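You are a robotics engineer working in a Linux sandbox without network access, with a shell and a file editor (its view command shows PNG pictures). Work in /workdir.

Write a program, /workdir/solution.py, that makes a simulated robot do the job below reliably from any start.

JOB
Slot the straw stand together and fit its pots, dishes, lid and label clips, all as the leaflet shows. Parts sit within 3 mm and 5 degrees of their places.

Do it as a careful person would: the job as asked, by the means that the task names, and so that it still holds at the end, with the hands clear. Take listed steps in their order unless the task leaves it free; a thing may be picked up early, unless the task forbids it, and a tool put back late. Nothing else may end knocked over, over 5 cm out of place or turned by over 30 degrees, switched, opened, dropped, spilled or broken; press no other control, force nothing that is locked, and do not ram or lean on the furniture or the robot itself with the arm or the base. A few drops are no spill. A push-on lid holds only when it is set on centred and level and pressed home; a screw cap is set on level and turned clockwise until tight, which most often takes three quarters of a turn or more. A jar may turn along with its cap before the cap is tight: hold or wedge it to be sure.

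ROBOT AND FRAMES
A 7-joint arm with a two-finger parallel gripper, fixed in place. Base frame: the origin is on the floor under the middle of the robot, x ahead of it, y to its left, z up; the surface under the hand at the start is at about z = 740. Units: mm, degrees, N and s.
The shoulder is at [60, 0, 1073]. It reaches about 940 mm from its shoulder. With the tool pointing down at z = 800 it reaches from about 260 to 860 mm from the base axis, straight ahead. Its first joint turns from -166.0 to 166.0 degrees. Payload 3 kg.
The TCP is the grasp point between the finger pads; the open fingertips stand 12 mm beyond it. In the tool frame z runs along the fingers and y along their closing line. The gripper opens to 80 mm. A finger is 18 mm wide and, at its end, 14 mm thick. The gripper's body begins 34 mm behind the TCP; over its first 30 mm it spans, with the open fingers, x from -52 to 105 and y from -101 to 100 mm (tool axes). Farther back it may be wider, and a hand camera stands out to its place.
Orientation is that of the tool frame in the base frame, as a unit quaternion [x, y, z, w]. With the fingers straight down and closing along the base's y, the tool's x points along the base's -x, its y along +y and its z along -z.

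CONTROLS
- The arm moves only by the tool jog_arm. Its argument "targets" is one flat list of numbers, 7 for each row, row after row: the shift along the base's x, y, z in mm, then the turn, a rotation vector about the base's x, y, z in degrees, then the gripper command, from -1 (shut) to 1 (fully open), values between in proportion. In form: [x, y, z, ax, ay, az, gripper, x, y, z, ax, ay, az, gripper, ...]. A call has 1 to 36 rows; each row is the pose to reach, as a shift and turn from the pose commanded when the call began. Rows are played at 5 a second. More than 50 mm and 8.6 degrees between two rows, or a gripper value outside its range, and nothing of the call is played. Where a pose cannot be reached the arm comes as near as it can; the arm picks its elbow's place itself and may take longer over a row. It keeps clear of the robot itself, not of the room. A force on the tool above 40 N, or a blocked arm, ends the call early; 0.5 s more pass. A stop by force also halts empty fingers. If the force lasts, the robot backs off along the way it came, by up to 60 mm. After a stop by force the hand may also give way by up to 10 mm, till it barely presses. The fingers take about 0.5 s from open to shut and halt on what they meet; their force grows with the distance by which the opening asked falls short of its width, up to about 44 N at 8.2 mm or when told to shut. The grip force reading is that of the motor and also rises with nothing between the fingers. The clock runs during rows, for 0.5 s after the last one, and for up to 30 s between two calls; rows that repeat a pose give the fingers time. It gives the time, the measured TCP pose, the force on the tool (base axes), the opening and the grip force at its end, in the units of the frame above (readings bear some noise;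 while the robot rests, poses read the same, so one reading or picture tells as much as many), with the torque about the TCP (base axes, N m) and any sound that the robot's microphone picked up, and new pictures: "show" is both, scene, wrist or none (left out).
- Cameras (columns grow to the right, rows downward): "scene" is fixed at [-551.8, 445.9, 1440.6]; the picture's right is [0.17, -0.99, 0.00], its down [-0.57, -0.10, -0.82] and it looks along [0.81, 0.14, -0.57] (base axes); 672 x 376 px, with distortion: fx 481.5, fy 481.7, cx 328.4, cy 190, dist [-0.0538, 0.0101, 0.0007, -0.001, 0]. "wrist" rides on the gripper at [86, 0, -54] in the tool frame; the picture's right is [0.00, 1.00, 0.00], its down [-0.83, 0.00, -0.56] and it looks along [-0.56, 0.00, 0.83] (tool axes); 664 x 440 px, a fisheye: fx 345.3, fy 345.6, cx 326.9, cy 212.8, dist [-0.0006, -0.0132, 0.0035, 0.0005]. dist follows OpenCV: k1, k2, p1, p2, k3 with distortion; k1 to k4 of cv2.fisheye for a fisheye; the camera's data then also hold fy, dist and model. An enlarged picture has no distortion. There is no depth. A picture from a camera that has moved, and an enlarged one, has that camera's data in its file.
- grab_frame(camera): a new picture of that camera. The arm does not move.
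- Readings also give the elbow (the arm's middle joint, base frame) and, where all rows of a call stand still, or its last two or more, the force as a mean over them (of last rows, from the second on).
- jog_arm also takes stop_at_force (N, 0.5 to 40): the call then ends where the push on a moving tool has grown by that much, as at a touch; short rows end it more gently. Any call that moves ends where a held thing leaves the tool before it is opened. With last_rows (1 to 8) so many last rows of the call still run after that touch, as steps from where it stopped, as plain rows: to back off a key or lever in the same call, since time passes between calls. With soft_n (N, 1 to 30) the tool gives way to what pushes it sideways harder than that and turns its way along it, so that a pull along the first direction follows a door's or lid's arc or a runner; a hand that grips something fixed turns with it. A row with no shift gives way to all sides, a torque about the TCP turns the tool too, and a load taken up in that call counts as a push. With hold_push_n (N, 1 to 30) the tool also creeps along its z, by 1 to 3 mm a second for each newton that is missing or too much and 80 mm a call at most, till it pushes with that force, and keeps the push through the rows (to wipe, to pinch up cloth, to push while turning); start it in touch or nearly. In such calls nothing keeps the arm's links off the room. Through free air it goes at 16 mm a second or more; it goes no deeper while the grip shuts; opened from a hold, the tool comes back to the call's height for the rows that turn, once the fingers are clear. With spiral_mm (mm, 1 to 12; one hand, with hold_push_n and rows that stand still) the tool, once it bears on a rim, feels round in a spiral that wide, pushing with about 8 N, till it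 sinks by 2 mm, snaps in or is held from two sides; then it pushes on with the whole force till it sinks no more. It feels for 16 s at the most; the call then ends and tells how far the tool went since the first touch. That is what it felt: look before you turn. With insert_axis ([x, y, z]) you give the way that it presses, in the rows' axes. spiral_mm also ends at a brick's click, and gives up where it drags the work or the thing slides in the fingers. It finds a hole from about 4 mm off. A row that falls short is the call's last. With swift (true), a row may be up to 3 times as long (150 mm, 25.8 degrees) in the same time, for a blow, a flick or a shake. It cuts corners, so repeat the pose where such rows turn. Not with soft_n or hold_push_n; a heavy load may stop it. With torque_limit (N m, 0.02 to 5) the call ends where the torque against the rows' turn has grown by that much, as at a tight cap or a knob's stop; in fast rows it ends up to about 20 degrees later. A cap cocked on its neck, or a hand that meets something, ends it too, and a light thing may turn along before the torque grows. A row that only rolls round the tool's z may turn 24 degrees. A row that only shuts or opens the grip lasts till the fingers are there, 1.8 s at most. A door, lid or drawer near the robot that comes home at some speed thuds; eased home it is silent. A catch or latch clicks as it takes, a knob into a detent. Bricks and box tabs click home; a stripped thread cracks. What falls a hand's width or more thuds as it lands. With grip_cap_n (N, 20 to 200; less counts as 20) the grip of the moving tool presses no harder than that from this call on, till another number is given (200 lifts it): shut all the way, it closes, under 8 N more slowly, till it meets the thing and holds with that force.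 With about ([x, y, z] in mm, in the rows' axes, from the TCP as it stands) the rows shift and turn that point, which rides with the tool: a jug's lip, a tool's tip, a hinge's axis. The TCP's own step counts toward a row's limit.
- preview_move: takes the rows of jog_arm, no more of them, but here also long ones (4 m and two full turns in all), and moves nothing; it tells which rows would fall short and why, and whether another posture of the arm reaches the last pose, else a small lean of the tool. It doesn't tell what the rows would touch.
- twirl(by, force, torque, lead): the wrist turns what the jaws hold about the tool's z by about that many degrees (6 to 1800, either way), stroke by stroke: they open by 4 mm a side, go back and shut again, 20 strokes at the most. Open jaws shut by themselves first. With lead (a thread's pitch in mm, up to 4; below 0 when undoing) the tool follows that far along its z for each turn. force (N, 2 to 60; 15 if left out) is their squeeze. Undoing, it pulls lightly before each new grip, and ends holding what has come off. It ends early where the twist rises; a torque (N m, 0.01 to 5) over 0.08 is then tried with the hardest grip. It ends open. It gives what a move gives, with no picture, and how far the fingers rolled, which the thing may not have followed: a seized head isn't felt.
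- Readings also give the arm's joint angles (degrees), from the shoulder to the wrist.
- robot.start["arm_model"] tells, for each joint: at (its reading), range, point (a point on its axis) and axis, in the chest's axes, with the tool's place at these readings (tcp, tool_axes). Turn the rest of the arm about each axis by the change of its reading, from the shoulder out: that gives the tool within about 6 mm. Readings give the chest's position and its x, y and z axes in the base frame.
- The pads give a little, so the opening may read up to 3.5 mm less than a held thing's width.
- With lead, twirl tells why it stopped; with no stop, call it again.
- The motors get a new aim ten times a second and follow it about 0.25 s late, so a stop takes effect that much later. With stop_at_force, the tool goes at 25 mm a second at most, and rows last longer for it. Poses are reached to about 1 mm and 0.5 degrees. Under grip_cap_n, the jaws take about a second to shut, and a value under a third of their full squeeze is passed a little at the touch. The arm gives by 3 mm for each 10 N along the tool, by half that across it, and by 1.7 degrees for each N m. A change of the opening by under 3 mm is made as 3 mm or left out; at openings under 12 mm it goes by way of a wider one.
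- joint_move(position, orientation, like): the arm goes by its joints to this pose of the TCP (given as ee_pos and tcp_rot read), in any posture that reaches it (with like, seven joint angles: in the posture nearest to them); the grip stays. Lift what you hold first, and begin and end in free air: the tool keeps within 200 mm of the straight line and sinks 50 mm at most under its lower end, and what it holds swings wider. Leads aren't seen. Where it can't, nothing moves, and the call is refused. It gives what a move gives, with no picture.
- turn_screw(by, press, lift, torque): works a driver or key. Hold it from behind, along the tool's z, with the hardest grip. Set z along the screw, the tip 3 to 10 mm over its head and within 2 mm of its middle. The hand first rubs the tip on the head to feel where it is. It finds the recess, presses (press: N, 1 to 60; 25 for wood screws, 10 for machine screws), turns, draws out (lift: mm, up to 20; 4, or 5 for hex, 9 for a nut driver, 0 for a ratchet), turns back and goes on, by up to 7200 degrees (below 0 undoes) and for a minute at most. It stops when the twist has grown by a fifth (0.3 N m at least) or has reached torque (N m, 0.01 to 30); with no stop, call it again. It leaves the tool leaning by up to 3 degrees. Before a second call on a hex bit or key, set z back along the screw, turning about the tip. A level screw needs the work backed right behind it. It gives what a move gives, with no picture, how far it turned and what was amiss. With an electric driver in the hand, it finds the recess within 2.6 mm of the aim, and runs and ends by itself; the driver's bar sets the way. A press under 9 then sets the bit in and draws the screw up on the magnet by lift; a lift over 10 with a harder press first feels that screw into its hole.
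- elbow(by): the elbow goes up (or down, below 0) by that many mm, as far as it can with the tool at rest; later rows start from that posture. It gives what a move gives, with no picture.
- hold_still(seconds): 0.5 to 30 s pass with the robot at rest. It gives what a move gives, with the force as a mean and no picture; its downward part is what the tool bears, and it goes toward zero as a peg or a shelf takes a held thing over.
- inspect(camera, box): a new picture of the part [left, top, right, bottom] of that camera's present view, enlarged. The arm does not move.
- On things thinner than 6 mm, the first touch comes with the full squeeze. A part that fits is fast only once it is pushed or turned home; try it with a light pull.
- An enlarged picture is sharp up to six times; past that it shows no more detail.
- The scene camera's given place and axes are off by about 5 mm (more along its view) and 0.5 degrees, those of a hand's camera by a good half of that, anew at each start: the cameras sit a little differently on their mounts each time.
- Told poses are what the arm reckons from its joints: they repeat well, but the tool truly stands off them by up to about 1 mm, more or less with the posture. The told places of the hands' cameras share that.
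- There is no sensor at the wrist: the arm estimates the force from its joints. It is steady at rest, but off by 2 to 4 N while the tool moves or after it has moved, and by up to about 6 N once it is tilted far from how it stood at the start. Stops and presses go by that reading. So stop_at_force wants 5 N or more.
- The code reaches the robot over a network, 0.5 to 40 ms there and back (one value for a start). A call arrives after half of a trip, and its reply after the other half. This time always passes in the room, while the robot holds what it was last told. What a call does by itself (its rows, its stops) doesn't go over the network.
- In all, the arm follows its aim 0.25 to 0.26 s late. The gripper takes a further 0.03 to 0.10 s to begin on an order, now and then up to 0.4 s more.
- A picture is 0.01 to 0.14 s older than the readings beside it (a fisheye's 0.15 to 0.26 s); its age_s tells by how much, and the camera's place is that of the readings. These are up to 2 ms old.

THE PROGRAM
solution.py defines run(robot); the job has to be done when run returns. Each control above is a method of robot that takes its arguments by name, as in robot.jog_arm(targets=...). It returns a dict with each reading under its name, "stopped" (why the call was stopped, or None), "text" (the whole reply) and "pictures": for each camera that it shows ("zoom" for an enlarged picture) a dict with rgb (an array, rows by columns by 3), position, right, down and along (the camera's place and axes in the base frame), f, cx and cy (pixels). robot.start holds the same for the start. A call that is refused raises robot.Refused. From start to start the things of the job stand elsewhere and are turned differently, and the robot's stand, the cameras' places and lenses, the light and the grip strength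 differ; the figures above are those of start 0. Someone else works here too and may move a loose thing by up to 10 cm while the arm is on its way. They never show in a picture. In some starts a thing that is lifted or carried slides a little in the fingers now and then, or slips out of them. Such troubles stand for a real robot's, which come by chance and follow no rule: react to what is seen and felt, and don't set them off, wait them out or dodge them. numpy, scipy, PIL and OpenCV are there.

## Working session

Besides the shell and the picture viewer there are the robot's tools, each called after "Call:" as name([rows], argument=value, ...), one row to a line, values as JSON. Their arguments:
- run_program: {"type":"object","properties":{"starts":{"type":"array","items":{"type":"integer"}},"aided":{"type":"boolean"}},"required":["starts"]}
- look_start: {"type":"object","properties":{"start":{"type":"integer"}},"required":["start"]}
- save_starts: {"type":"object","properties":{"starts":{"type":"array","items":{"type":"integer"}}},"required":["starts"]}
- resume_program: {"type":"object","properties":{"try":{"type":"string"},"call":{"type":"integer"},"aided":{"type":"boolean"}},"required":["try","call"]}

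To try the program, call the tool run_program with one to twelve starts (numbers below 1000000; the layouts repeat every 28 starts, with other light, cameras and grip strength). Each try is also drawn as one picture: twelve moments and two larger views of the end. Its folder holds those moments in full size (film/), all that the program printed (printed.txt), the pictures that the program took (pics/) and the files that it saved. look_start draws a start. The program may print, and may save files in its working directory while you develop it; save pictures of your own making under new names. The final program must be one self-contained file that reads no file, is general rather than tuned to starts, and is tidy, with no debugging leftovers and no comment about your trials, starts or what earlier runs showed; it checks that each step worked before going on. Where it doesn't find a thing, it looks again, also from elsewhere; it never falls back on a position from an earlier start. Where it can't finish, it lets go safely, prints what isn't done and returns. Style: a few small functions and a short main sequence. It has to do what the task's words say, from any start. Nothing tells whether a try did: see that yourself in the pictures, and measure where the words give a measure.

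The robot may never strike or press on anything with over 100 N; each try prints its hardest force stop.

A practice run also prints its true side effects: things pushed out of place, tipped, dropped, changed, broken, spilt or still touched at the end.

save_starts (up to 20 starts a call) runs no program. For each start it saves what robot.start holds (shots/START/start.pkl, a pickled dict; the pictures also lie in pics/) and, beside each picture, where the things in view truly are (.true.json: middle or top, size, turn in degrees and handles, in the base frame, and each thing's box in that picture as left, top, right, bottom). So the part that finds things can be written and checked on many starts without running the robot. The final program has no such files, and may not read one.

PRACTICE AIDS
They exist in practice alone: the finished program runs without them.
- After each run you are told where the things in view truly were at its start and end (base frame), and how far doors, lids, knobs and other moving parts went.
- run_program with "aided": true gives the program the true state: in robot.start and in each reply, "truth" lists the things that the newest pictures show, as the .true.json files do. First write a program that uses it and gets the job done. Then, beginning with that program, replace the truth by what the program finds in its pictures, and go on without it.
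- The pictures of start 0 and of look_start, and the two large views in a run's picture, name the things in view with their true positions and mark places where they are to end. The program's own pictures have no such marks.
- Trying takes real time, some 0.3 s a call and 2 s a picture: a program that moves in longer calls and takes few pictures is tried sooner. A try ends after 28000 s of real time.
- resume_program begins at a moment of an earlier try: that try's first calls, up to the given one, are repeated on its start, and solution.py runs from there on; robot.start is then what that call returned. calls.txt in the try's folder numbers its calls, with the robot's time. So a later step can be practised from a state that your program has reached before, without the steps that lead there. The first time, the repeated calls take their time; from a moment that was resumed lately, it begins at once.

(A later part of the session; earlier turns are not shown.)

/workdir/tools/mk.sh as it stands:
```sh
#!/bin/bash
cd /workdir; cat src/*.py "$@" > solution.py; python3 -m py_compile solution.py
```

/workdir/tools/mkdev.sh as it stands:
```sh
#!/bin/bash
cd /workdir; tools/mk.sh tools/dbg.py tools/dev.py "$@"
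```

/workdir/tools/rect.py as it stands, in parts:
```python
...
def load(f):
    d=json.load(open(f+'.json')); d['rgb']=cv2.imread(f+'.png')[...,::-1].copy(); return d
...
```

```bash
cd /workdir && cat src/e_plan.py src/f_bench.py
```

```text
# ---------------------------------------------------------------- the parts and how to hold them

# A grip's pose is the tool's in the part's frame. A squeeze below 0 spreads the fingers inside the part.
# A pinch on a lying slab comes along the slab's normal, and ends by push mm deeper than its pose.
Grip = namedtuple("Grip", "cost pose width squeeze normal push", defaults=(12.0, None, 0.0))
Plan = namedtuple("Plan", "cost grip goal drop seat", defaults=(0, None))  # let go by drop above the goal
NO_PLAN = Plan(np.inf, None, None)
WRIST = Shape([box((-85, 85), (-85, 85), (-80, 80))], spacing=10.0)


def grips(spots, closing, width, squeeze=12.0, sides=(0, 180)):
    """Grips from above at the spots (x, y, z, cost) that lean about the closing line; side 180 has the camera at +x."""
    return [Grip(cost + (lean / 15) ** 2 / 2 + abs(lean) / 20, frame(x, y, z, closing + side, lean) @ DOWN, width, squeeze)
            for x, y, z, cost in spots for side in sides for lean in range(-50, 51, 5)]


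def all_round(spots, closing, width, step=10):
    """Grips for a fallen part, from all round the closing line."""
    turns = [frame(yaw=closing + side, pitch=lean) @ DOWN for side in (0, 180) for lean in range(0, 360, step)]
    return [Grip(12 + norm(spot[:2]) / 40, frame(*spot) @ turn, width) for spot in spots for turn in turns]


def pinches(spots, leans=range(-45, 46, 15), depths=((10, 0), (6, 0.5), (4.5, 2), (3, 4)), push=2.0):
    """Grips on the edges of a lying slab, at spots (x, from z, to z, cost); depths are the fingertips', with a cost."""
    found = []
    for (x, low, high, cost), (depth, shallow), askew in product(spots, depths, (0, 10, -10, 20, -20)):
        deeper, width = (high - low) * abs(np.sin(np.radians(askew))), (high - low) * np.cos(np.radians(askew))
        for face, side, lean in product((1, -1), (0, 180), leans) if depth + deeper < 19 else ():
            tip = frame(x, face * (4 - depth - deeper / 2), (low + high) / 2, roll=90 * face + askew)
            found.append(Grip(12 + cost + shallow + abs(askew) / 8 + abs(lean) / 60,
                              tip @ frame(yaw=side, pitch=lean) @ frame(9 * np.sign(lean), 0, -12),
                              width, 12.0, np.array([0, face, 0]), push))
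    return found


def panel_grips():
    """The usual grips, which let the camera see the near end, and those for a fallen panel."""
    usual = (grips([(18, 0, 66, 0), (18, 0, 73, 1.5), (24, 0, 79, 2), (36, 0, 84, 3)], 0, 8, sides=[180])
             + grips([(12, 0, 66, 3), (12, 0, 73, 4.5), (-26, 0, 61, 5.5)], 0, 8, sides=[0]))
    spots = [(x, 0, z) for x, z in ((-54, 16), (-34, 42), (4, 62), (54, 84), (54, 50), (54, 12), (14, 12), (-24, 12))]
    return usual, all_round(spots, 0, 8, 15) + pinches([(-62.6, 0, 46, 1), (-13, 0, 76, 0)])


def board_grips(height, slot):
    """A board too tall for the hand's span is pinched with a finger's corner in a slot."""
    spots = [(x, 0, height - depth, (x - 40) / 10 + cost) for x in (40, 55, 70)
             for depth, cost in ((26, 0), (16, 1.5), (8, 3), (3, 4), (0, 5)) if depth < height / 2]
    usual = grips(spots, 0, 8, sides=[180]) + grips(np.array(spots) * (-1, 1, 1, 1), 0, 8, sides=[0])
    faces = all_round(box((-93, -70, -40, 40, 70, 93), [0], (4, 12, height - 12, height - 4)), 0, 8, 15)
    if height > 76:
        return usual, faces + pinches([(0, slot, height, 6)], (45, -45), [(1.4, 0)], 4.0)
    return usual, faces + pinches([(x, 0, height, abs(x) / 40) for x in (-60, -20, 20, 60)])


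def tub_grips(width, height, wall=3):
    sides = [(x, side * (width - wall) / 2, height - 5, 3 + abs(x) / 10) for side in (1, -1) for x in (0, 18, -18)]
    ends = [(side * (37 - wall / 2), y, height + rise, cost) for side in (1, -1)
            for y, rise, cost in ((0, -5, 4), (3.5, 3.5, 6), (-3.5, 3.5, 6))]
    inside = [(0, 0, height + rise, cost) for rise, cost in ((-1, 0), (2, 0.5))]
    outside = [(x, 0, height - 10, 2 + abs(x) / 10) for x in (0, 18, -18)]
    lengthwise = [(0, y, height - 6, 8) for y in (0, 6, -6)]
    usual = (grips(inside, 90, 40, -9) + grips(outside, 0, width) + grips(lengthwise, 90, 74)
             + grips(sides, 0, wall) + grips(ends, 90, wall))
    levels, inset = (8, height - 8), width / 2 - 10
    return usual, all_round(box((-24, 0, 24), [0], levels), 0, width - 2) + all_round(box([0], (-inset, 0, inset), levels), 90, 73)


def lid_grips():
    usual = [grip for closing in range(0, 180, 30)
             for grip in grips([(0, 0, z, abs(closing - 90) / 60 + z / 2 - 13) for z in (26, 28)], closing, 17.4)]
    return usual, all_round(box((-26, 0, 26), [0], (3, 10, 17)), 0, 36) + all_round(box([0], (-14, 0, 14), (3, 10, 17)), 90, 73.6)


def clip_grips():
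    usual = grips([(x, 0, 28, abs(x) / 8) for x in (0, 16, -16)], 0, 14.6)
    return usual, all_round(box((-22, 0, 22), [0], (7, 27)), 0, 14.6) + all_round(box([0], (-10, 0, 10), (1, 17, 33)), 90, 61.4, 5)


def stance(shape, pitch, roll):
    """The pose of a shape that is turned like this and set down at the origin."""
    turn = frame(pitch=pitch, roll=roll)
    return frame(*-rotate(turn, shape.middle)[:2], -rotate(turn, shape.corners)[:, 2].min()) @ turn


class Part(Thing):
    """A part of the stand. Its seat is its place on the base, into which it slides by entry mm.

    Its stances are the ways to set it down: upright first, then each a new grip away from the one before."""

    def __init__(self, name, shape, colour, ways, stances, seat, entry, press=0.0):
        super().__init__(name, shape, colour)
        self.grips, self.rescues = (list(some) for some in ways)
        self.stances = [[stance(shape, *turn) for turn in turns] for turns in [[(0, 0)], *stances]]
        self.seat, self.entry, self.press, self.source = seat, entry, press, None
        self.seats = [seat] + [seat @ frame(yaw=180)] * (name != "panel")
        self.drops = (0, 20, 26) if name == "medium board" else (0,)

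    def distrust(self, failed):
        """Makes the grips that are like a failed one dearer."""
        for some in self.grips, self.rescues:
            some[:] = [grip._replace(cost=grip.cost + 4 * (abs(grip.pose - failed.pose) < (0.2, 0.2, 0.2, 10)).all())
                       for grip in some]


def make_parts():
    """The parts in the leaflet's order. On the base, x is to the right and y to the back."""
    on_end, flat = [(90, 0), (-90, 0)], [(0, 90), (0, -90)]
    panel = "panel", panel_shape(), "brown", panel_grips(), [on_end[:1], flat]
    pot, dish = tub_shape(52, 100, 7.8, 1.2), tub_shape(36, 46, 5.5, 0.6)
    boards = (("tall", 120, 45.5, 54, 90), ("medium", 66, 33.5, -8, 66), ("low", 36, 18.5, -54, 36))
    sides = (("green", -42), ("yellow", 42))
    lid_stances = [(0, 35), (0, -35), (50, 0), (-50, 0)], [(0, 119), (0, -119)]
    return ([Part(*panel, frame(x, 0, 8, 90), 10) for x in (0, -84, 84)]
            + [Part(f"{size} board", board_shape(height, slot), "wood", board_grips(height, slot), [on_end, flat],
                    frame(0, y, 18), entry) for size, height, slot, y, entry in boards]
            + [Part(f"{colour} pot", pot, colour, tub_grips(52, 100), [flat + on_end], frame(x, 23, 18), 120) for colour, x in sides]
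            + [Part("dish", dish, "white", tub_grips(36, 46), [flat + on_end], frame(x, -31, 18), 66) for _, x in sides]
            + [Part("lid", lid_shape(), "brown", lid_grips(), lid_stances, frame(-42, -31, 56), 28, press=20)]
            + [Part(f"{colour} clip", clip_shape(), colour, clip_grips(), [flat], frame(x, 54, 126), 12, press=15)
               for colour, x in sides])


def opening_for(grip):
    return min(grip.width + grip.squeeze, 80)


def backed_off(grip, pose, distance):
    """The tool at this distance along its way to or from a part at this pose."""
    tool = pose @ grip.pose
    way = rotate(pose, grip.normal) if grip.push else unit((0, 0, 1) - tool[2, 1] * tool[:3, 1])
    return frame(*distance * way) @ tool


def clearance(shape, pose, others):
    """How far a shape at this pose stays from the table and the other (shape, pose) pairs, up to 10 mm."""
    points, middle = apply(pose, shape.edges[:, 0]), apply(pose, shape.middle[None])
    least = min(apply(pose, shape.corners)[:, 2].min() - TABLE_Z, 10)
    for other, place in others:
        if least > -2 and norm(apply(place, other.middle[None]) - middle) < shape.radius + other.radius + 10:
            local = apply(inv(place), points)
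            near = ((local > other.corners.min(0) - 10) & (local < other.corners.max(0) + 10)).all(1)
            if near.any():
                back = apply(inv(pose) @ place, other.edges[:, 0])
                least = min(least, other.distance(local[near]).min(), shape.distance(back).min())
    return least


def hand_cost(part, grip, pose, others, rise=25):
    """The cost of having the open hand round the part at this pose; infinite where it can't be."""
    tool = pose @ grip.pose
    lean = np.degrees(np.arccos(np.clip(-tool[2, 2], -1, 1)))
    if lean > 72 or not (within_reach(tool) and within_reach(raised(tool, rise))):
        return np.inf
    hand, near = hand_shape(round(opening_for(grip)), True), [(part.shape, pose)] + others
    room = clearance(hand, tool, near)
    if room > 1.8 and (grip.push or abs(tool[2, 1]) > 0.1):
        room = min(room, clearance(hand, backed_off(grip, pose, 30), near))
    if room > 1.8 and grip.squeeze < 0:
        room = min(room, clearance(hand_shape(grip.width + 2), tool, others) + 1)
    if room <= 1.8 or clearance(WRIST, frame(*SHOULDER + wrist_of(tool), to_polar(tool)[1]), others) < 0:
        return np.inf
    return max(4.5 - room, 0) / 2 + max(norm(wrist_of(tool)) - 700, 0) / 5 + max(lean - 45, 0) / 6


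def plan_move(part, choice, start, goals, others, drops=(0,)):
    """The best of a choice of grips to take the part from start to one of the goals, or NO_PLAN."""
    best = NO_PLAN
    for grip in sorted(choice, key=lambda grip: grip.cost):
        if grip.cost >= best.cost:
            break
        upright_enough = [goal for goal in goals if goal[2, :3] @ grip.pose[:3, 2] < -0.3]
        cost = grip.cost + hand_cost(part, grip, start, others) if upright_enough else np.inf
        for drop, goal in product(drops, upright_enough):
            if cost + drop / 5 < best.cost:
                total = cost + drop / 5 + hand_cost(part, grip, raised(goal, drop), others, part.entry + 8)
                if total < best.cost:
                    best = Plan(total, grip, goal, drop)
    return best


# ---------------------------------------------------------------- keeping track of the things

ON_TABLE = (np.eye(4), (5, 5, 0.3, 0.05, 0.05, 5))
# How far a thing may be off its believed pose, as a rule and at the most:
STANDING = (2, 2, 0.3, 0.05, 0.05, 2), (5, 5, 0.1, 0.01, 0.01, 3)
HELD = (1, 0.4, 1, 0.5, 1, 0.5), (5, 0.7, 5, 0.5, 6, 0.5)
SEATED = (1.5, 1.5, 2, 1.5, 1.5, 1), (2, 2, 8, 2, 3, 1)
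FOUND = 0.3  # the least score of a search that counts
SEEN, SURE = 0.55, 0.75  # the least share of its outline that shows a thing: where it is expected, and elsewhere


def outline(*things):
    return np.vstack([apply(thing.world(), thing.shape.corners) for thing in things])


def middle_of(thing):
    return apply(thing.world(), thing.shape.middle[None])[0]


def level(thing):
    """A level frame at the thing's middle, in the thing's own frame."""
    return inv(thing.world()) @ frame(*middle_of(thing))


def spots_round(middle, radius, step=10):
    grid = np.mgrid[-radius:radius:step, -radius:radius:step].reshape(2, -1).T
    return middle[:2] + grid[norm(grid, axis=1) < radius]


class Bench:
    """The arm, and what is known of the things on the table."""

    def __init__(self, robot):
        self.arm, self.parts, self.things = Arm(robot), make_parts(), []
        self.grip = self.shift = self.area = None
        self.base = Thing("base", base_shape(), "wood")
        self.leaflet = Thing("leaflet", leaflet_shape(), "white")
        self.rests = [Thing(f"{kind} rest", rest_shape(), "black") for kind in ("panel", "board")]
        for k, part in enumerate(self.parts[:6]):
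            part.parent, part.pose = self.rests[k // 3], frame(0, 52 - 52 * (k % 3), 8)
        scene = robot.start["pictures"]["scene"]
        eye, along = np.array(scene["position"]), np.array(scene["along"])
        self.bearing = heading(eye + along * (TABLE_Z - eye[2]) / along[2] - SHOULDER)

    def group(self, thing):
        return [thing] + [part for part in self.parts if part.parent is thing]

    def others(self, *things):
        return [(other.shape, other.world()) for other in self.things if other not in things]

    @contextmanager
    def foreseen(self, part, base_pose=None):
        """For planning: the table as it will be when it is this part's turn."""
        earlier = self.parts[:self.parts.index(part)]
        before = [(thing, thing.pose, thing.parent) for thing in [self.base] + earlier]
        self.base.pose = self.base.pose if base_pose is None else base_pose
        for other in earlier:
            other.pose, other.parent = other.seat, self.base
        yield
        for thing, pose, parent in before:
            thing.pose, thing.parent = pose, parent

    def held(self):
        return [part for part in self.parts if part.parent is HAND]

    def holds(self):
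        """Whether the fingers stand as they do on the gripped part."""
        return abs(self.arm.gap - self.grip.width) < min(4.5, 0.7 * self.grip.width)

    def floor(self, goal):
        """The tool's height from which on the hand and its load pass over everything."""
        top = outline(*(thing for thing in self.things if thing not in self.held() + [self.leaflet]))[:, 2].max()
        load = np.vstack([hand_shape(80, True).corners] + [apply(part.pose, part.shape.corners) for part in self.held()])
        return max(top, TABLE_Z + 100) + 25 - min(rotate(pose, load)[:, 2].min() for pose in (HAND.pose, goal, DOWN))

    def travel(self, goal):
        self.arm.travel(goal, self.floor(goal))

    def sweep(self, radius, shift):
        """Pictures of the whole table, and spots all over it."""
        views = []
        for bearing in self.bearing + shift + np.arange(-48, 49, 16):
            self.arm.travel(from_polar(radius, bearing, 1110, 90, -12, 24), 1050)
            views.append(self.arm.look())
        spots = spots_round(SHOULDER, 1150)
        offsets = spots - SHOULDER[:2]
        return views, spots[(norm(offsets, axis=1) > 300) & (abs(heading(offsets.T) - self.bearing) < 62)]

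    def search(self, thing, views, spots, least=FOUND):
        """Looks for an upright thing together with what stands on it; tells whether it was found."""
        group = self.group(thing)
        shown = [member for member in group if member not in self.rests] or group
        shape = merged(*((t.shape, tuple((np.eye(4) if t is thing else t.pose).ravel())) for t in shown))
        known = [other for other in self.things if other not in group]
        reach, yaws = (1150, self.bearing + np.array([-50, 50])) if thing is self.leaflet else (960, (0, 360))
        spots = spots[norm(spots - SHOULDER[:2], axis=1) < reach]
        pose, merit = standing_pose(shape, {member.colour for member in shown}, spots, yaws, views, known)
        log("search", thing.name, np.round([merit], 2), to_polar(pose)[:3].round(), round(heading(pose[:, 0]) - self.bearing))  #DBG
        if merit < least:
            return False
        thing.pose, thing.parent, self.things = pose, None, known + group
        return True

    def find(self, things, views, spots):
        """Finds each of the things, from elsewhere where these views don't show it."""
        for thing in things:
            places = [(540, -3), (660, 13)]
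            while not self.search(thing, views, spots, least=0.15 if thing is self.leaflet else FOUND):
                if not places:
                    raise Mishap(f"the {thing.name} is not to be seen")
                views, spots = self.sweep(*places.pop())

    def calibrate(self):
        """Finds how the camera sits on the hand, from pictures of the base from all sides."""
        radius, bearing = to_polar(self.base.world())[:2]
        views = []
        for height, turn in ((1000, 180), (900, 180), (900, 90), (900, 0), (900, -90)):
            self.travel(from_polar(min(radius, 760), bearing, height, turn))
            views.append(self.arm.look(outline(self.base)))
        freedom = {self.base: ON_TABLE, CAMERA: (np.eye(4), (3, 3, 3, 0.4, 0.4, 0.4))}
        share = fit([self.base], freedom, views, self.things, (8, 6, 5, 4, 3, 2, 1.2, 0.8, 0.5, 0.4, 0.4))
        note("calibrated", share, difference(LENS, CAMERA.pose), views[2], [self.base], self)  #DBG
        return share > 0.7

    def survey(self):
        """Finds all things, and calibrates the camera on the way."""
        for radius, shift in ((600, 5), (560, 13), (640, -3)):
            CAMERA.pose, self.things = LENS, []
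            views, spots = self.sweep(radius, shift)
            View.cast = chroma(np.median(np.vstack([view.rgb[20:280, 200:460] for view in views]), (0, 1)))
            self.find([*self.rests[::-1], self.base], views, spots)
            if self.calibrate():
                self.find([*self.rests, *self.parts[6:8], *self.parts[10:], self.leaflet, *self.parts[8:10]], views, spots)
                self.area = cv2.convexHull(outline(self.base, *self.rests, *self.parts)[:, :2].astype(np.float32))
                return
        raise Mishap("the base is not to be seen clearly")

    def look_at(self, point, radius, turn):
        """Brings the camera over what lies within radius of the point, with the hand at this turn."""
        tool = from_polar(*to_polar(frame(*point))[:3], turn)
        slant = rotate(tool, np.array([-0.4, 0, 0.92]))
        pose = frame(*point - (tool @ LENS)[:3, 3]) @ tool
        distance = max(2.5 * radius, 170, (pose[2, 3] - self.floor(tool)) / slant[2])
        if not self.held():
            self.arm.opening = 80
        self.travel(frame(*-distance * slant) @ pose)

    def circle(self, point, radius, points=None):
        """Pictures from four sides: whole ones, or enlarged ones of the points."""
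        turns, views = [-90, 0, 90, 180], []
        for turn in turns if to_polar(HAND.pose)[3] < 45 else turns[::-1]:
            self.look_at(point, radius, turn)
            views.append(self.arm.look(points))
        return views

    def settle(self, thing, views):
        """Roughly fits a thing that lies on the table, with what it carries."""
        return fit(self.group(thing), {thing: (level(thing), (5, 5, 0.1, 0.05, 0.05, 5))}, views, self.things, (5, 3, 2, 1.2))

    def refresh(self, view):
        """Follows up the things in view, in case one has been moved."""
        for thing in [t for t in self.things if not t.parent and t is not self.leaflet]:
            if view.shows(view.placing(thing), thing.shape, 30) and len(visible_edges(view, thing, self.things)) > 40:
                before = thing.pose
                share = self.settle(thing, [view])
                log("refresh", thing.name, round(share, 2), difference(before, thing.pose)[[0, 1, 5]])  #DBG
                if share < SEEN:
                    found = self.search(thing, [view], spots_round(before[:3, 3], 130))
                    if not found or self.settle(thing, [view]) < max(share + 0.15, SEEN):
                        thing.pose = before
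                    log("refreshed", thing.name, difference(before, thing.pose)[[0, 1, 5]])  #DBG

    def likeliest(self, part, poses, views):
        """Gives the part that one of the poses, each fitted anew, that the views bear out best; tells its share."""
        best, middle = (-np.inf, 0.0, poses[0]), frame(*part.shape.middle)
        for part.pose in poses:
            with suppress(Lost):
                share = fit([part], {part: (middle, (5, 5, 5, 5, 5, 5))}, views, self.things, (4, 2.5, 1.5, 1, 0.6, 0.4))
                apart = min(norm(middle_of(part) - middle_of(other)) for other in self.things) > 5
                if apart and outline(part)[:, 2].min() > TABLE_Z - 6:
                    best = max(best, (support(part, views, self.things), share, part.pose), key=lambda entry: entry[0])
                    log("pose", round(share, 2), round(support(part, views, self.things)), middle_of(part).round(), round(part.pose[2, 2], 2))  #DBG
        _, share, part.pose = best
        return share

    def hunt(self, thing, wide):
        """Finds a thing again, however it lies: near where it was, or on the whole table."""
        near = np.r_[middle_of(thing)[:2], TABLE_Z + 30]
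        views, spots = self.circle(near, 130), spots_round(near, 280)
        if thing in self.parts:
            thing.attach(None)
            self.things = [other for other in self.things if other is not thing]
        self.refresh(views[0])
        if wide:
            more, spots = self.sweep(600, RANDOM.uniform(-3, 13))
            views, spots = views + more, np.array([spot for spot in spots if cv2.pointPolygonTest(self.area, spot, True) > -250])
        if not (self.locate(thing, views, spots) if thing in self.parts else self.search(thing, views, spots)):
            raise Lost(thing, f"the {thing.name} is not to be seen")

    def locate(self, part, views, spots):
        """Looks for a fallen part in the views and makes sure of it from close by; tells whether it was found."""
        before, middle = part.pose, frame(*part.shape.middle)
        guesses = [before, self.base.pose @ part.seat] + [part.source] * (part.source is not None)
        self.likeliest(part, [*fallen_poses(part.shape, part.colour, spots, views, self.things), *guesses], views)
        close = self.circle(middle_of(part), part.shape.radius, outline(part))
        flips = [frame(), frame(yaw=180), frame(pitch=180), frame(roll=180)]
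        share = self.likeliest(part, [part.pose @ middle @ flip @ inv(middle) for flip in flips], close)
        note("located", share, np.r_[middle_of(part), np.degrees(np.arccos(part.pose[2, 2]))], close[-1], [part], self)  #DBG
        if share < SURE:
            part.pose = before
            return False
        self.things.append(part)
        return True

    def measure(self, part):
        """Measures from close by where a loose part stands."""
        view, before = self.arm.look(outline(part)), part.pose
        share = refit([part], part, level(part), STANDING, [view], self.things)
        note("measured", share, difference(before, part.pose), view, [part], self)  #DBG
        if share < SEEN:
            part.pose = before
            raise Mishap("it is not where it was")

    def find_stand(self, views, without=None):
        """Measures where the stand is."""
        before = self.base.pose
        self.base.pose = frame(*before[:2, 3], TABLE_Z, heading(before[:, 0]))
        shown = [member for member in self.group(self.base) if member is not without]
        share = refit(shown, self.base, np.eye(4), STANDING, views, self.things)
        note("stand", share, difference(before, self.base.pose)[[0, 1, 2, 5]], views[-1], self.group(self.base), self)  #DBG
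        if share < SEEN:
            self.base.pose = before
            raise Lost(self.base, "the stand is not where it was")

    def sight(self, part, *others):
        """Measures how the part sits in the hand, in a picture that also shows the others."""
        view, before = self.arm.look(outline(part, *others)), part.pose
        if not self.holds():
            raise Mishap("it has slipped out")
        share = refit([part], part, inv(part.pose), HELD, [view], self.things)
        note("in hand", share, difference(before, part.pose), view, [part], self)  #DBG
        if share < 0.4:
            raise Mishap("it does not sit in the hand as it did")
        return view

    def is_home(self, part):
        """Whether the part, as it was last measured, sits in its seat."""
        middle = frame(*part.shape.middle)
        offs = [difference(self.base.pose @ seat @ middle, part.world() @ middle) for seat in part.seats]
        return any(norm(off[:3]) < 2.4 and norm(off[3:]) < 4 for off in offs)

    def check(self, part):
        """Makes sure that a part is home: in one picture, or else together with one from the other side."""
        turns = [to_polar(self.base.pose @ frame(yaw=yaw) @ DOWN)[3] for yaw in (55, 125)]
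        part.attach(self.base)
        seat, views = min(part.seats, key=lambda seat: norm(difference(seat, part.pose))), []
        for turn in sorted(np.clip(turns, -100, 190), key=lambda turn: abs(turn - 45)):
            part.pose = seat
            self.look_at(middle_of(part), part.shape.radius, turn)
            views.append(self.arm.look(outline(part, self.base)))
            self.find_stand(views, part)
            share = refit([part], part, np.eye(4), SEATED, views, self.things)
            note("checked", share, difference(seat @ frame(*part.shape.middle), part.pose @ frame(*part.shape.middle)), views[-1], [part], self)  #DBG
            if share > SEEN and self.is_home(part):
                part.pose = seat
                return
        raise Mishap("it is not home")
```

```bash
cd /workdir && cat src/g_work.py; cat tools/dev.py tools/drop.py tools/lg.sh
```

```text
# ---------------------------------------------------------------- planning the moves

def plan_fitting(bench, part, start):
    """The best way to take the part from start into its seat in one grip."""
    plan = plan_move(part, part.grips, start, bench.base.pose @ part.seats, bench.others(part), part.drops)
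    return plan._replace(seat=inv(bench.base.pose) @ plan.goal) if plan.grip else plan


def free_places(bench, part):
    """A few roomy places for the part, on the stretch of table where the things first stood."""
    spots = np.array([spot for spot in spots_round(SHOULDER, 800, 20) if cv2.pointPolygonTest(bench.area, spot, True) > 25])
    taken = np.vstack([apply(pose, shape.edges[::4, 0])[:, :2] for shape, pose in bench.others(part)])
    room = cdist(spots, taken).min(1) - norm(part.shape.corners[:, :2], axis=1).max()
    merit = np.minimum(room, 80) - abs(norm(spots - SHOULDER[:2], axis=1) - 580) / 6 - 100 * (room < 15)
    places = []
    while len(places) < 4:
        places.append(frame(*spots[merit.argmax()], TABLE_Z))
        merit -= 200 * (norm(spots - places[-1][:2, 3], axis=1) < 80)
    return places


def stands_at(bench, part, place, stances):
    """The poses in these stances, turned any way, for which there is room at the place."""
    poses = [place @ frame(yaw=yaw) @ pose for pose in stances for yaw in range(0, 360, 30)]
    return [pose for pose in poses if clearance(part.shape, raised(pose, 7), bench.others(part)) > 6]


def plan_upright(bench, part, choice):
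    """The best way to stand the part upright where it is easy to take on."""
    best = NO_PLAN
    for place in free_places(bench, part):
        goals = stands_at(bench, part, place, part.stances[0])
        with bench.foreseen(part):
            onward = [min(plan_fitting(bench, part, goal).cost, 100) for goal in goals]
        for most in {min(min(onward, default=100) + slack, 100) for slack in (0.5, 4, 100)}:
            handy = [goal for goal, cost in zip(goals, onward) if cost <= most]
            plan = plan_move(part, choice, part.world(), handy, bench.others(part))
            best = min(best, plan._replace(cost=plan.cost + most), key=lambda plan: plan.cost)
        if best.cost < 100:
            break
    return best


def plan_turning(bench, part, choice, rank):
    """A way to set a fallen part down in a stance of this rank, from which a new grip turns it further up."""
    others = bench.others(part)
    for place in free_places(bench, part):
        goals, better = (stands_at(bench, part, place, part.stances[k]) for k in (rank, rank - 1))
        while (plan := plan_move(part, choice, part.world(), goals, others)).grip:
            if plan_move(part, part.grips + part.rescues, plan.goal, better, others).grip:
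                return plan
            goals = [goal for goal in goals if goal is not plan.goal]
    return NO_PLAN


def plan_stopover(bench, part):
    """The best way to set the part down so that it is easier to take on."""
    start, others = part.world(), bench.others(part)
    for some in part.grips, part.rescues:
        choice = [grip for grip in some if hand_cost(part, grip, start, others) < np.inf]
        if choice and (plan := plan_upright(bench, part, choice)).grip:
            return plan
    choice += [grip for grip in part.grips if hand_cost(part, grip, start, others) < np.inf]
    for rank in range(1, len(part.stances)):
        if (plan := plan_turning(bench, part, choice, rank)).grip:
            return plan
    raise Mishap("the hand can't get at it")


def plan_next(bench, part):
    plan = plan_fitting(bench, part, part.world())
    return plan if plan.grip else plan_stopover(bench, part)


def fitting_cost(bench, part, base_pose):
    """How hard it will be to fit the part with the base at this pose."""
    with bench.foreseen(part, base_pose):
        plan, seated = plan_fitting(bench, part, part.world()), base_pose @ part.seat
        return plan.cost if plan.grip else 18 if plan_fitting(bench, part, seated).grip else 60


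def shut_in(bench, part):
    """Whether the stand will bar the way to the part by the time that it is its turn."""
    with bench.foreseen(part):
        return not plan_move(part, part.grips, part.world(), [part.world()], bench.others(part)).grip


def arrange(bench):
    """Chooses which side of the base is the front; tells how far to draw the base in, if the arm is too short."""
    here, inward = bench.base.pose, frame(*-43 * unit((bench.base.pose[:3, 3] - SHOULDER) * (1, 1, 0)))
    options = [(0, np.eye(4))] + [(20 + abs(yaw) / 5, inv(here) @ inward @ here @ frame(yaw=yaw)) for yaw in (0, 15, -15)]
    best = np.inf, None, None
    for (extra, shift), flip in product(options, (frame(), frame(yaw=180))):
        others = bench.others(bench.base)
        if extra < best[0] - 33 and (not extra or clearance(bench.base.shape, raised(here @ shift, 5), others) > 4):
            cost = extra + sum(fitting_cost(bench, part, here @ shift @ flip) for part in bench.parts)
            log("arrange", extra, round(cost, 1))  #DBG
            if cost < best[0]:
                best = cost, here @ flip, flip @ shift @ flip if extra else None
    _, bench.base.pose, shift = best
    return shift


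# ---------------------------------------------------------------- the work

def pick(bench, part, grip):
    """Grips the part and lifts it off."""
    arm = bench.arm
    arm.opening, bench.grip = opening_for(grip), grip
    bench.travel(backed_off(grip, part.world(), 35))
    bench.measure(part)
    over, tool, deepest = (backed_off(grip, part.world(), distance) for distance in (30, 0, -grip.push))
    arm.feel(straight(HAND.pose, over, 8) + straight(over, deepest, 8), 10)
    if norm(difference(HAND.pose, tool)[:3]) > 2 + grip.push:
        state("short %s" % difference(HAND.pose, tool).round(1), arm)  #DBG
        arm.feel(straight(HAND.pose, deepest, 4), 10)
    if norm(difference(HAND.pose, deepest)[:3]) > 3 + grip.push:
        part.distrust(grip)
        raise Mishap("the hand met something")
    arm.grip(grip.width - grip.squeeze)
    state("gripped %s" % difference(HAND.pose, tool).round(1), arm)  #DBG
    if not bench.holds():
        arm.grip(opening_for(grip))
        part.distrust(grip)
        raise Mishap("the fingers missed it")
    part.source = part.world()
    part.attach(HAND)
    arm.lift(25)


def release(bench, part):
    """Lets the part go and takes the hand off it."""
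    part.attach(None)
    bench.arm.grip(opening_for(bench.grip))
    way = backed_off(bench.grip, part.pose, 35) @ inv(part.pose @ bench.grip.pose)
    bench.arm.line(drawn_in(way @ HAND.pose), 10)


def lower(bench, part, goal, leeway):
    """Sets the held part down by feel, from leeway mm above its goal."""
    tool = goal @ inv(part.pose)
    start = raised(tool, leeway)
    bench.arm.feel(straight(HAND.pose, start, 5) + straight(start, raised(tool, -8), 4), 8)
    state("set down %s" % difference(tool, HAND.pose).round(2), bench.arm)  #DBG
    release(bench, part)
    part.pose = goal


def set_down(bench, part, goal):
    """Stands the held part on the table."""
    bench.travel(raised(goal @ inv(part.pose), 25))
    bench.sight(part)
    if norm(difference(raised(goal, 25), part.world())[3:]) > 1.5:
        bench.arm.line(raised(goal @ inv(part.pose), 25))
        bench.sight(part)
    lower(bench, part, goal, 15)


def put_aside(bench, part):
    """Sets the held part down on the best free place that the present grip allows, however it sits in the hand."""
    goals = [(3 * rank + norm(difference(goal, part.world())) / 300, goal) for rank, stances in enumerate(part.stances)
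             for place in free_places(bench, part) for goal in stands_at(bench, part, place, stances)]
    others = bench.others(part)
    _, goal = min(goals or [(0, part.source)], key=lambda entry: entry[0] + hand_cost(part, bench.grip, entry[1], others))
    bench.travel(raised(goal @ inv(part.pose), 90))
    lower(bench, part, goal, 90)


def ways_in(part, drop):
    """Ways into a seat, as poses relative to it. A panel goes corner first and up to the groove's end."""
    if part.name == "panel":
        steps = ((-2.5, 16, 4.3), (-2.5, 1.5, 4.3), (1.7, 1.5, 4.3), (2.1, 1.5, 2), (2.1, 1.5, 0), (2.1, -6, 0))
        return [[frame(end * (67 + along), 0, height, pitch=end * tip) @ frame(-67 * end) for along, height, tip in steps]
                for end in (1, -1)]
    if part.name == "lid":
        return [[frame(0, -2, 34), frame(0, -2, 16), frame(z=11), frame(z=-6)]]
    return [[frame(z=part.entry + 6), frame(z=drop + 5), frame(z=drop or -6)]]


def insert(bench, part, seat, drop):
    """Lines the held part up over its seat and lowers it in; presses it home where it clicks in or binds."""
    def tool_at(offset):
        return bench.base.pose @ part.seat @ offset @ inv(part.seat) @ seat @ inv(part.pose)

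    def height():
        return HAND.pose[2, 3] - tool_at(frame(z=drop))[2, 3]

    arm = bench.arm
    way = min(ways_in(part, drop), key=lambda way: norm(wrist_of(tool_at(way[0]))))
    bench.travel(raised(tool_at(way[0]), max(bench.floor(tool_at(way[0])) - tool_at(way[0])[2, 3], 0)))
    bench.find_stand([bench.sight(part, bench.base)])
    for attempt, aside in enumerate((0, 0.8, -0.8), 1):
        for _ in range(3):
            arm.line(tool_at(way[0]))
            bench.find_stand([bench.sight(part, bench.base)])
            if norm(difference(HAND.pose, tool_at(way[0]))) < 1.5:
                break
        stops = [HAND.pose] + [tool_at(frame(aside * ("board" in part.name)) @ offset) for offset in way]
        arm.feel([pose for start, end in zip(stops, stops[1:]) for pose in straight(start, end, 2.5 if end is stops[-1] else 4)], 10)
        state("lowered %s" % difference(tool_at(np.eye(4)), HAND.pose).round(2), arm)  #DBG
        if height() + drop < part.entry - 2 and (part.press or height() > 2.5):
            arm.feel(straight(HAND.pose, tool_at(frame(z=drop or -15)), 3), min(attempt * part.press, 38) or 18)
            state("pressed %s" % difference(tool_at(np.eye(4)), HAND.pose).round(2), arm)  #DBG
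        if height() < 2.5:
            return
        arm.lift(tool_at(way[0])[2, 3] - HAND.pose[2, 3])
    raise Mishap("it does not go in")


def fetch(bench, part, planner):
    """Has a fresh look at the part and its neighbours, picks it up as planned, and returns the plan."""
    for _ in range(4):
        plan, before = planner(bench, part), part.world()
        bench.look_at(middle_of(part), part.shape.radius, to_polar(before @ plan.grip.pose)[3])
        bench.refresh(bench.arm.look())
        if norm(difference(before, part.world())) < 10:
            log("==", part.name, "fit" if plan.seat is not None else "stopover %.1f" % plan.goal[2, 2], round(plan.cost, 1), round(plan.grip.width), plan.grip.pose[:3, 3].round(), plan.drop, to_polar(part.world() @ plan.grip.pose).round(), to_polar(plan.goal @ plan.grip.pose).round())  #DBG
            pick(bench, part, plan.grip)
            return plan
    raise Mishap("it does not stay put")


def bring_in(bench, part):
    set_down(bench, part, fetch(bench, part, plan_stopover).goal)


def draw_in_stand(bench):
    """Slides the stand nearer by the panel that the hand still holds."""
    goal = bench.base.pose @ bench.shift
    bench.arm.line(goal @ inv(bench.base.pose) @ HAND.pose, 4, stop_at_force=15)
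    bench.base.pose, bench.shift = goal, None


def install(bench, part):
    """Takes one part to its seat, by way of handier places if need be, and checks how it sits."""
    for _ in range(6):
        if bench.is_home(part):
            return bench.check(part)
        plan = fetch(bench, part, plan_next)
        if plan.seat is None:
            set_down(bench, part, plan.goal)
            continue
        insert(bench, part, plan.seat, plan.drop)
        if bench.shift is not None:
            draw_in_stand(bench)
        release(bench, part)
        part.pose = bench.base.pose @ plan.seat
    raise Mishap("no grip takes it to its seat")


def recover(bench, part, trouble, wide):
    """Frees the hand after a mishap, and finds again what may have moved."""
    if part.parent is HAND and not bench.holds():
        part.attach(None)
    bench.arm.lift(max(bench.floor(HAND.pose) - HAND.pose[2, 3], 0))
    if isinstance(trouble, Lost) and trouble.thing not in bench.parts:
        bench.hunt(trouble.thing, wide)
    if part.parent is HAND:
        put_aside(bench, part)
    bench.hunt(part, wide)


def persevere(step, bench, part):
    """Does a step with a part, and after a mishap recovers and tries again."""
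    trouble, misses = None, 0
    for _ in range(8):
        try:
            if trouble:
                misses += 1
                recover(bench, part, trouble, misses % 2 == 0)
                misses = 0
            return step(bench, part)
        except Mishap as mishap:
            print(f"{part.name}: {mishap}")
            trouble = mishap
    raise Mishap(f"the {part.name} could not be placed")


def run(robot):
    bench = Bench(robot)
    done = []
    try:
        bench.survey()
        bench.shift = arrange(bench)
        for part in bench.parts[6:]:
            if shut_in(bench, part):
                persevere(bring_in, bench, part)
        for part in bench.parts:
            persevere(install, bench, part)
            done.append(part)
    except (Mishap, robot.Refused) as trouble:
        print(f"Stopped: {trouble}. Not fitted:", ", ".join(part.name for part in bench.parts if part not in done))
    bench.arm.lift(1050 - HAND.pose[2, 3])


# ---- development aids
import pickle, time, traceback
np.set_printoptions(precision=2, suppress=True, linewidth=200)
COUNT, BENCH, STATES, SEEN_AT, CLOCK = [0], [], {}, {}, {}
def log(*words):
    print('    ', *words, flush=True)
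def note(tag, share, change, view, shown, bench):
    print('  %3d %s %s %.2f %s t=%.0f' % (view.number, tag, shown[0].name, share, np.round(change, 2), bench.arm.reply['time_s']), flush=True)
    cv2.imwrite('d%03d_%s.jpg' % (view.number, tag.split()[0]), draw(view, shown, bench.things))
def state(tag, arm):
    r = arm.reply
    print('      ', tag, 'F', r['contact_force'], 'gap', r['finger_gap'], 'j', np.round(r['joint angles']).astype(int).tolist(), (r['stopped'] or '')[:18], flush=True)
class Proxy:
    def __init__(self, robot):
        self.robot, self.start, self.Refused, self.calls = robot, robot.start, robot.Refused, 0
        self.truth(robot.start)
    def truth(self, r):
        held = [p for p in BENCH[0].parts if p.parent is HAND] if BENCH else []
        mine = {'cross panel': 'panel', 'sugar dish': 'dish', 'dish lid': 'lid', 'stand base': 'base'}
        for t in r.get('truth', []):
            name = mine.get(t['name'], ' '.join(t['name'].split()[::2]) if len(t['name'].split()) == 3 else t['name'])
            same = [x for x in BENCH[0].things if x.name == name and x.pose is not None] if BENCH else []
            if same and COUNT[0] > 12:
                x = min(same, key=lambda x: norm(middle_of(x) - t['centre'])); e = (t['centre'] - middle_of(x)) @ x.world()[:3, :3]
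                tilt = np.degrees(np.arccos(min(x.world()[2, 2], 1)))
                if (norm(e) > (5 if x in held else 12) or abs(tilt - t['tilt']) > 2.5) and norm(SEEN_AT.get(x, 0) - np.r_[t['centre'], t['tilt']]) > 4:
                    SEEN_AT[x] = np.r_[t['centre'], t['tilt']]
                    print('   TRUTH', name, 'held' * (x in held), 'off', e.round(), 'at', t['centre'], 'yaw', t['yaw'], 'tilt', t['tilt'], 'believed', round(tilt), 'pic', COUNT[0] + 1)
    def __getattr__(self, name):
        def call(**kw):
            t0 = time.time(); r = getattr(self.robot, name)(**kw); self.calls += 1
            CLOCK[name] = CLOCK.get(name, 0) + time.time() - t0
            extra = [l for l in r['text'].split('\n') if any(w in l for w in ('sound', 'heard', 'micro', 'click', 'thud'))]
            if extra or (r['stopped'] and 'changed by as much' not in r['stopped']): print('   EVENT call', self.calls, 't=%.0f' % r['time_s'], r['stopped'], extra, r['ee_pos'], 'gap', r['finger_gap'])
            if r['pictures']: self.truth(r); COUNT[0] += 1; self.last = r
            return r
        return call
_view, _init, _run = Arm.view, Bench.__init__, run
def view_hook(self, picture):
    v = _view(self, picture); v.number = COUNT[0]
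    if BENCH:
        b = BENCH[0]; every = [b.base, b.leaflet] + b.rests + b.parts
        STATES[v.number] = dict(picture={k: x for k, x in picture.items() if k != 'rgb'}, gap=self.gap, camera=CAMERA.pose, cast=View.cast, hand=HAND.pose, call=self.robot.calls,
            things=[(t.pose, 'hand' if t.parent is HAND else every.index(t.parent) if t.parent else None, t in b.things) for t in every], truth=self.robot.last.get('truth'))
    return v
def init_hook(self, robot):
    _init(self, robot); BENCH.append(self)
Arm.view, Bench.__init__ = view_hook, init_hook
def run(robot):
    t0 = time.time()
    try: _run(Proxy(robot))
    except Exception: print(traceback.format_exc())
    pickle.dump(STATES, open('states.pkl', 'wb'))
    print('real %.0f s' % (time.time() - t0), {k: round(v) for k, v in CLOCK.items()})
    print(' ' * 3000)


# ---- development: let a held part fall at a chosen row
DROP = {'row': None}
_follow = Arm.follow
def follow(self, poses, **options):
    held = BENCH and any(p.parent is HAND for p in BENCH[0].parts)
    if held and DROP['row'] is not None and norm(difference(HAND.pose, poses[-1])) > 1:
        if DROP['row'] < len(poses):
            n, DROP['row'] = DROP['row'], None
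            first = max(n - 18, 0)
            if first: _follow(self, poses[:first], **options)
            wide = opening_for(BENCH[0].grip)
            rows = [[*difference(HAND.pose, pose), (self.opening if k + first < n else wide) / 40 - 1] for k, pose in enumerate(poses[first:n + 2])]
            rows += [rows[-1]] * 3
            self.read(self.robot.jog_arm(targets=np.ravel(rows).tolist()))
            self.moved = True
            _follow(self, [HAND.pose] * 3)
            print('   DROPPED at row', n, 'of', len(poses), self.reply['ee_pos'])
            return 'the held thing left the tool'
        DROP['row'] -= len(poses)
    return _follow(self, poses, **options)
Arm.follow = follow
#!/bin/bash
# compact log: only unusual lines
python3 - "$@" <<'P'
import sys,re,glob
for d in sys.argv[1:]:
  for f in sorted(glob.glob(f'/workdir/runs/{d}/printed.txt')):
    print('-----',f.split('/')[-2]); head=''
    for l in open(f):
        l=l.rstrip()
        if not l.strip(): continue
        nums=[float(x) for x in re.findall(r'-?\d+\.?\d*(?:e-?\d+)?',l[l.find('['):l.find(']')])] if '[' in l else []
        m=re.search(r' (\d\.\d+) \[',l); share=float(m.group(1)) if m else 1
        big=max(map(abs,nums),default=0)
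        if l.strip().startswith('=='):
            head=l
            if 'stopover' not in l: continue
            head=''
        elif 'TRUTH leaflet' in l or 'gripped' in l or 'arrange' in l: continue
        elif ' refresh ' in l and share>0.6 and big<6: continue
        elif ' search ' in l and 'leaflet' not in l and nums[0]>0.45 and head=='': continue
        elif ' search leaflet' in l and nums[0]>0.3: continue
        elif re.search(r'\d (measured|in hand|stand|checked) ',l) and share>0.68 and big<(1.6 if 'stand' not in l else 4.6): continue
        elif 'calibrated' in l and share>.8: continue
        elif ('lowered' in l or 'pressed' in l or 'set down' in l) and (abs(nums[2])<1.5 or 'medium' in head and abs(nums[2]-26)<1.5): continue
        if head.strip(): print(re.sub(' +',' ',head)[:130]); head=' '
        print(re.sub(' +',' ',l)[:170])
P
```

```bash
cd /workdir && tools/mkdev.sh && cat tools/dbg.py | head -30 && python3 - <<'P'
import pickle
s=pickle.load(open('shots/0/start.pkl','rb'))
print(s['arm_model'])
P
```

```text
def draw(view, shown, things, up=1):
    im = np.clip(view.rgb * (235 / np.percentile(view.rgb, 99.5)), 0, 255).astype(np.uint8)[..., ::-1].copy()
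    if up != 1: im = cv2.resize(im, None, fx=up, fy=up, interpolation=cv2.INTER_CUBIC)
    for t in shown:
        E = visible_edges(view, t, things)
        if not len(E): continue
        m = Trace(view, t, E, 8)
        ok = ((m.strength > 0.05) * (abs(m.offsets) < 3 * np.hypot(0.15 * m.scale, 0.4)[:, None])).any(1)
        for q, o, l in zip(m.pixels, ok, m.outline):
            cv2.circle(im, tuple(int(round(16 * ((v + .5) * up - .5))) for v in q), 22 if l else 12, (255, 0, 0) if o else (0, 0, 255), -1, cv2.LINE_AA, 4)
    return im
{'at': [39.02, -8.61, 0.06, 129.76, -0.03, 58.89, 39.05], 'range': [[-164.0, 164.0], [-99.0, 99.0], [-164.0, 164.0], [6.0, 174.0], [-164.0, 164.0], [-33.0, 179.0], [-209.0, 119.0]], 'point': [[60.0, 0.0, 0.0], [60.0, 0.0, 0.0], [23.2, -29.8, 312.4], [86.6, 21.6, 324.8], [374.8, 255.7, 196.8], [374.8, 255.7, 196.8], [443.1, 311.1, 89.7]], 'axis': [[0.0, 0.0, 1.0], [-0.6296, 0.777, 0.0], [-0.1163, -0.0942, 0.9887], [-0.6303, 0.7763, -0.0001], [0.6644, 0.5394, -0.5173], [-0.6305, 0.7762, -0.0006], [-0.0001, -0.0009, -1.0]], 'slides': [False, False, False, False, False, False, False], 'tcp': [443.1, 311.0, -10.3], 'tool_axes': [[-1.0, -0.0006, 0.0001], [-0.0006, 1.0, -0.0009], [-0.0001, -0.0009, -1.0]]}
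```

Call:
run_program(starts=[56,57], aided=true)

```text
start 56: the program ran to its end; ended at 760 s after 389 calls; force stops 0; side effects: none; picture: runs/019_start56/film.png
truly, at the start (base frame, mm): stand base middle [457.0, 560.0, 749.0], turned -155.0 degrees; cross panel middle [189.0, 699.0, 798.0], turned -66.0 degrees; low slotted board middle [532.0, 290.0, 766.0], turned -46.0 degrees; cross panel middle [211.0, 651.0, 798.0], turned -66.0 degrees; medium slotted board middle [570.0, 326.0, 781.0], turned -46.0 degrees; cross panel middle [232.0, 604.0, 798.0], turned -66.0 degrees; tall slotted board middle [607.0, 362.0, 808.0], turned -46.0 degrees; green straw pot middle [180.0, 395.0, 790.0], turned -9.0 degrees; sugar dish middle [361.0, 210.0, 763.0], turned 155.0 degrees; green label clip middle [-18.0, 641.0, 757.0], turned 144.0 degrees; yellow straw pot middle [108.0, 760.0, 790.0], turned 125.0 degrees; sugar dish middle [270.0, 455.0, 763.0], turned -32.0 degrees; yellow label clip middle [34.0, 680.0, 757.0], turned -126.0 degrees; dish lid middle [299.0, 288.0, 754.0], turned -68.0 degrees; panel rest middle [211.0, 651.0, 751.0], turned 24.0 degrees
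truly, at the end (base frame, mm): stand base middle [459.0, 555.0, 749.0], turned -156.0 degrees; cross panel middle [460.0, 556.0, 798.0], turned -156.0 degrees; low slotted board middle [438.0, 605.0, 776.0], turned -156.0 degrees; cross panel middle [536.0, 590.0, 798.0], turned -156.0 degrees; medium slotted board middle [456.0, 563.0, 791.0], turned -156.0 degrees; cross panel middle [383.0, 522.0, 798.0], turned -156.0 degrees; tall slotted board middle [482.0, 506.0, 818.0], turned -156.0 degrees; green straw pot middle [507.0, 551.0, 808.0], turned -156.0 degrees; sugar dish middle [409.0, 567.0, 781.0], turned -156.0 degrees; green label clip middle [520.0, 523.0, 883.0], turned -156.0 degrees; yellow straw pot middle [430.0, 518.0, 808.0], turned -156.0 degrees; sugar dish middle [485.0, 602.0, 781.0], turned 24.0 degrees; yellow label clip middle [442.0, 490.0, 883.0], turned -156.0 degrees; dish lid middle [485.0, 602.0, 811.0], turned -156.0 degrees; board rest middle [571.0, 326.0, 751.0], turned -46.0 degrees; panel rest middle [210.0, 653.0, 751.0], turned 25.0 degrees

start 57: the program ran to its end; ended at 698 s after 366 calls; force stops 0; side effects: none; picture: runs/019_start57/film.png
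truly, at the start (base frame, mm): stand base middle [548.0, 436.0, 749.0], turned -43.0 degrees; cross panel middle [365.0, 700.0, 798.0], turned -23.0 degrees; low slotted board middle [677.0, 196.0, 766.0], turned -35.0 degrees; cross panel middle [413.0, 679.0, 798.0], turned -23.0 degrees; medium slotted board middle [707.0, 239.0, 781.0], turned -35.0 degrees; cross panel middle [461.0, 658.0, 798.0], turned -23.0 degrees; tall slotted board middle [737.0, 281.0, 808.0], turned -35.0 degrees; green straw pot middle [295.0, 519.0, 790.0], turned -55.0 degrees; sugar dish middle [722.0, 474.0, 763.0], turned -95.0 degrees; green label clip middle [239.0, 606.0, 757.0], turned -154.0 degrees; yellow straw pot middle [301.0, 824.0, 790.0], turned -102.0 degrees; sugar dish middle [364.0, 384.0, 763.0], turned 173.0 degrees; yellow label clip middle [209.0, 685.0, 757.0], turned 62.0 degrees; dish lid middle [436.0, 330.0, 754.0], turned 65.0 degrees; board rest middle [707.0, 239.0, 751.0], turned -35.0 degrees
truly, at the end (base frame, mm): stand base middle [545.0, 432.0, 749.0], turned -43.0 degrees; cross panel middle [546.0, 432.0, 798.0], turned 136.0 degrees; low slotted board middle [583.0, 471.0, 776.0], turned 137.0 degrees; cross panel middle [606.0, 374.0, 798.0], turned 136.0 degrees; medium slotted board middle [551.0, 438.0, 791.0], turned 137.0 degrees; cross panel middle [485.0, 490.0, 798.0], turned 136.0 degrees; tall slotted board middle [508.0, 393.0, 818.0], turned 136.0 degrees; green straw pot middle [561.0, 386.0, 808.0], turned 137.0 degrees; sugar dish middle [537.0, 484.0, 781.0], turned 136.0 degrees; green label clip middle [539.0, 364.0, 883.0], turned -44.0 degrees; yellow straw pot middle [499.0, 445.0, 808.0], turned 136.0 degrees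; sugar dish middle [598.0, 426.0, 781.0], turned -44.0 degrees; yellow label clip middle [478.0, 422.0, 883.0], turned 136.0 degrees; dish lid middle [598.0, 426.0, 811.0], turned -44.0 degrees; panel rest middle [413.0, 679.0, 751.0], turned 67.0 degrees; board rest middle [707.0, 239.0, 751.0], turned -35.0 degrees
```

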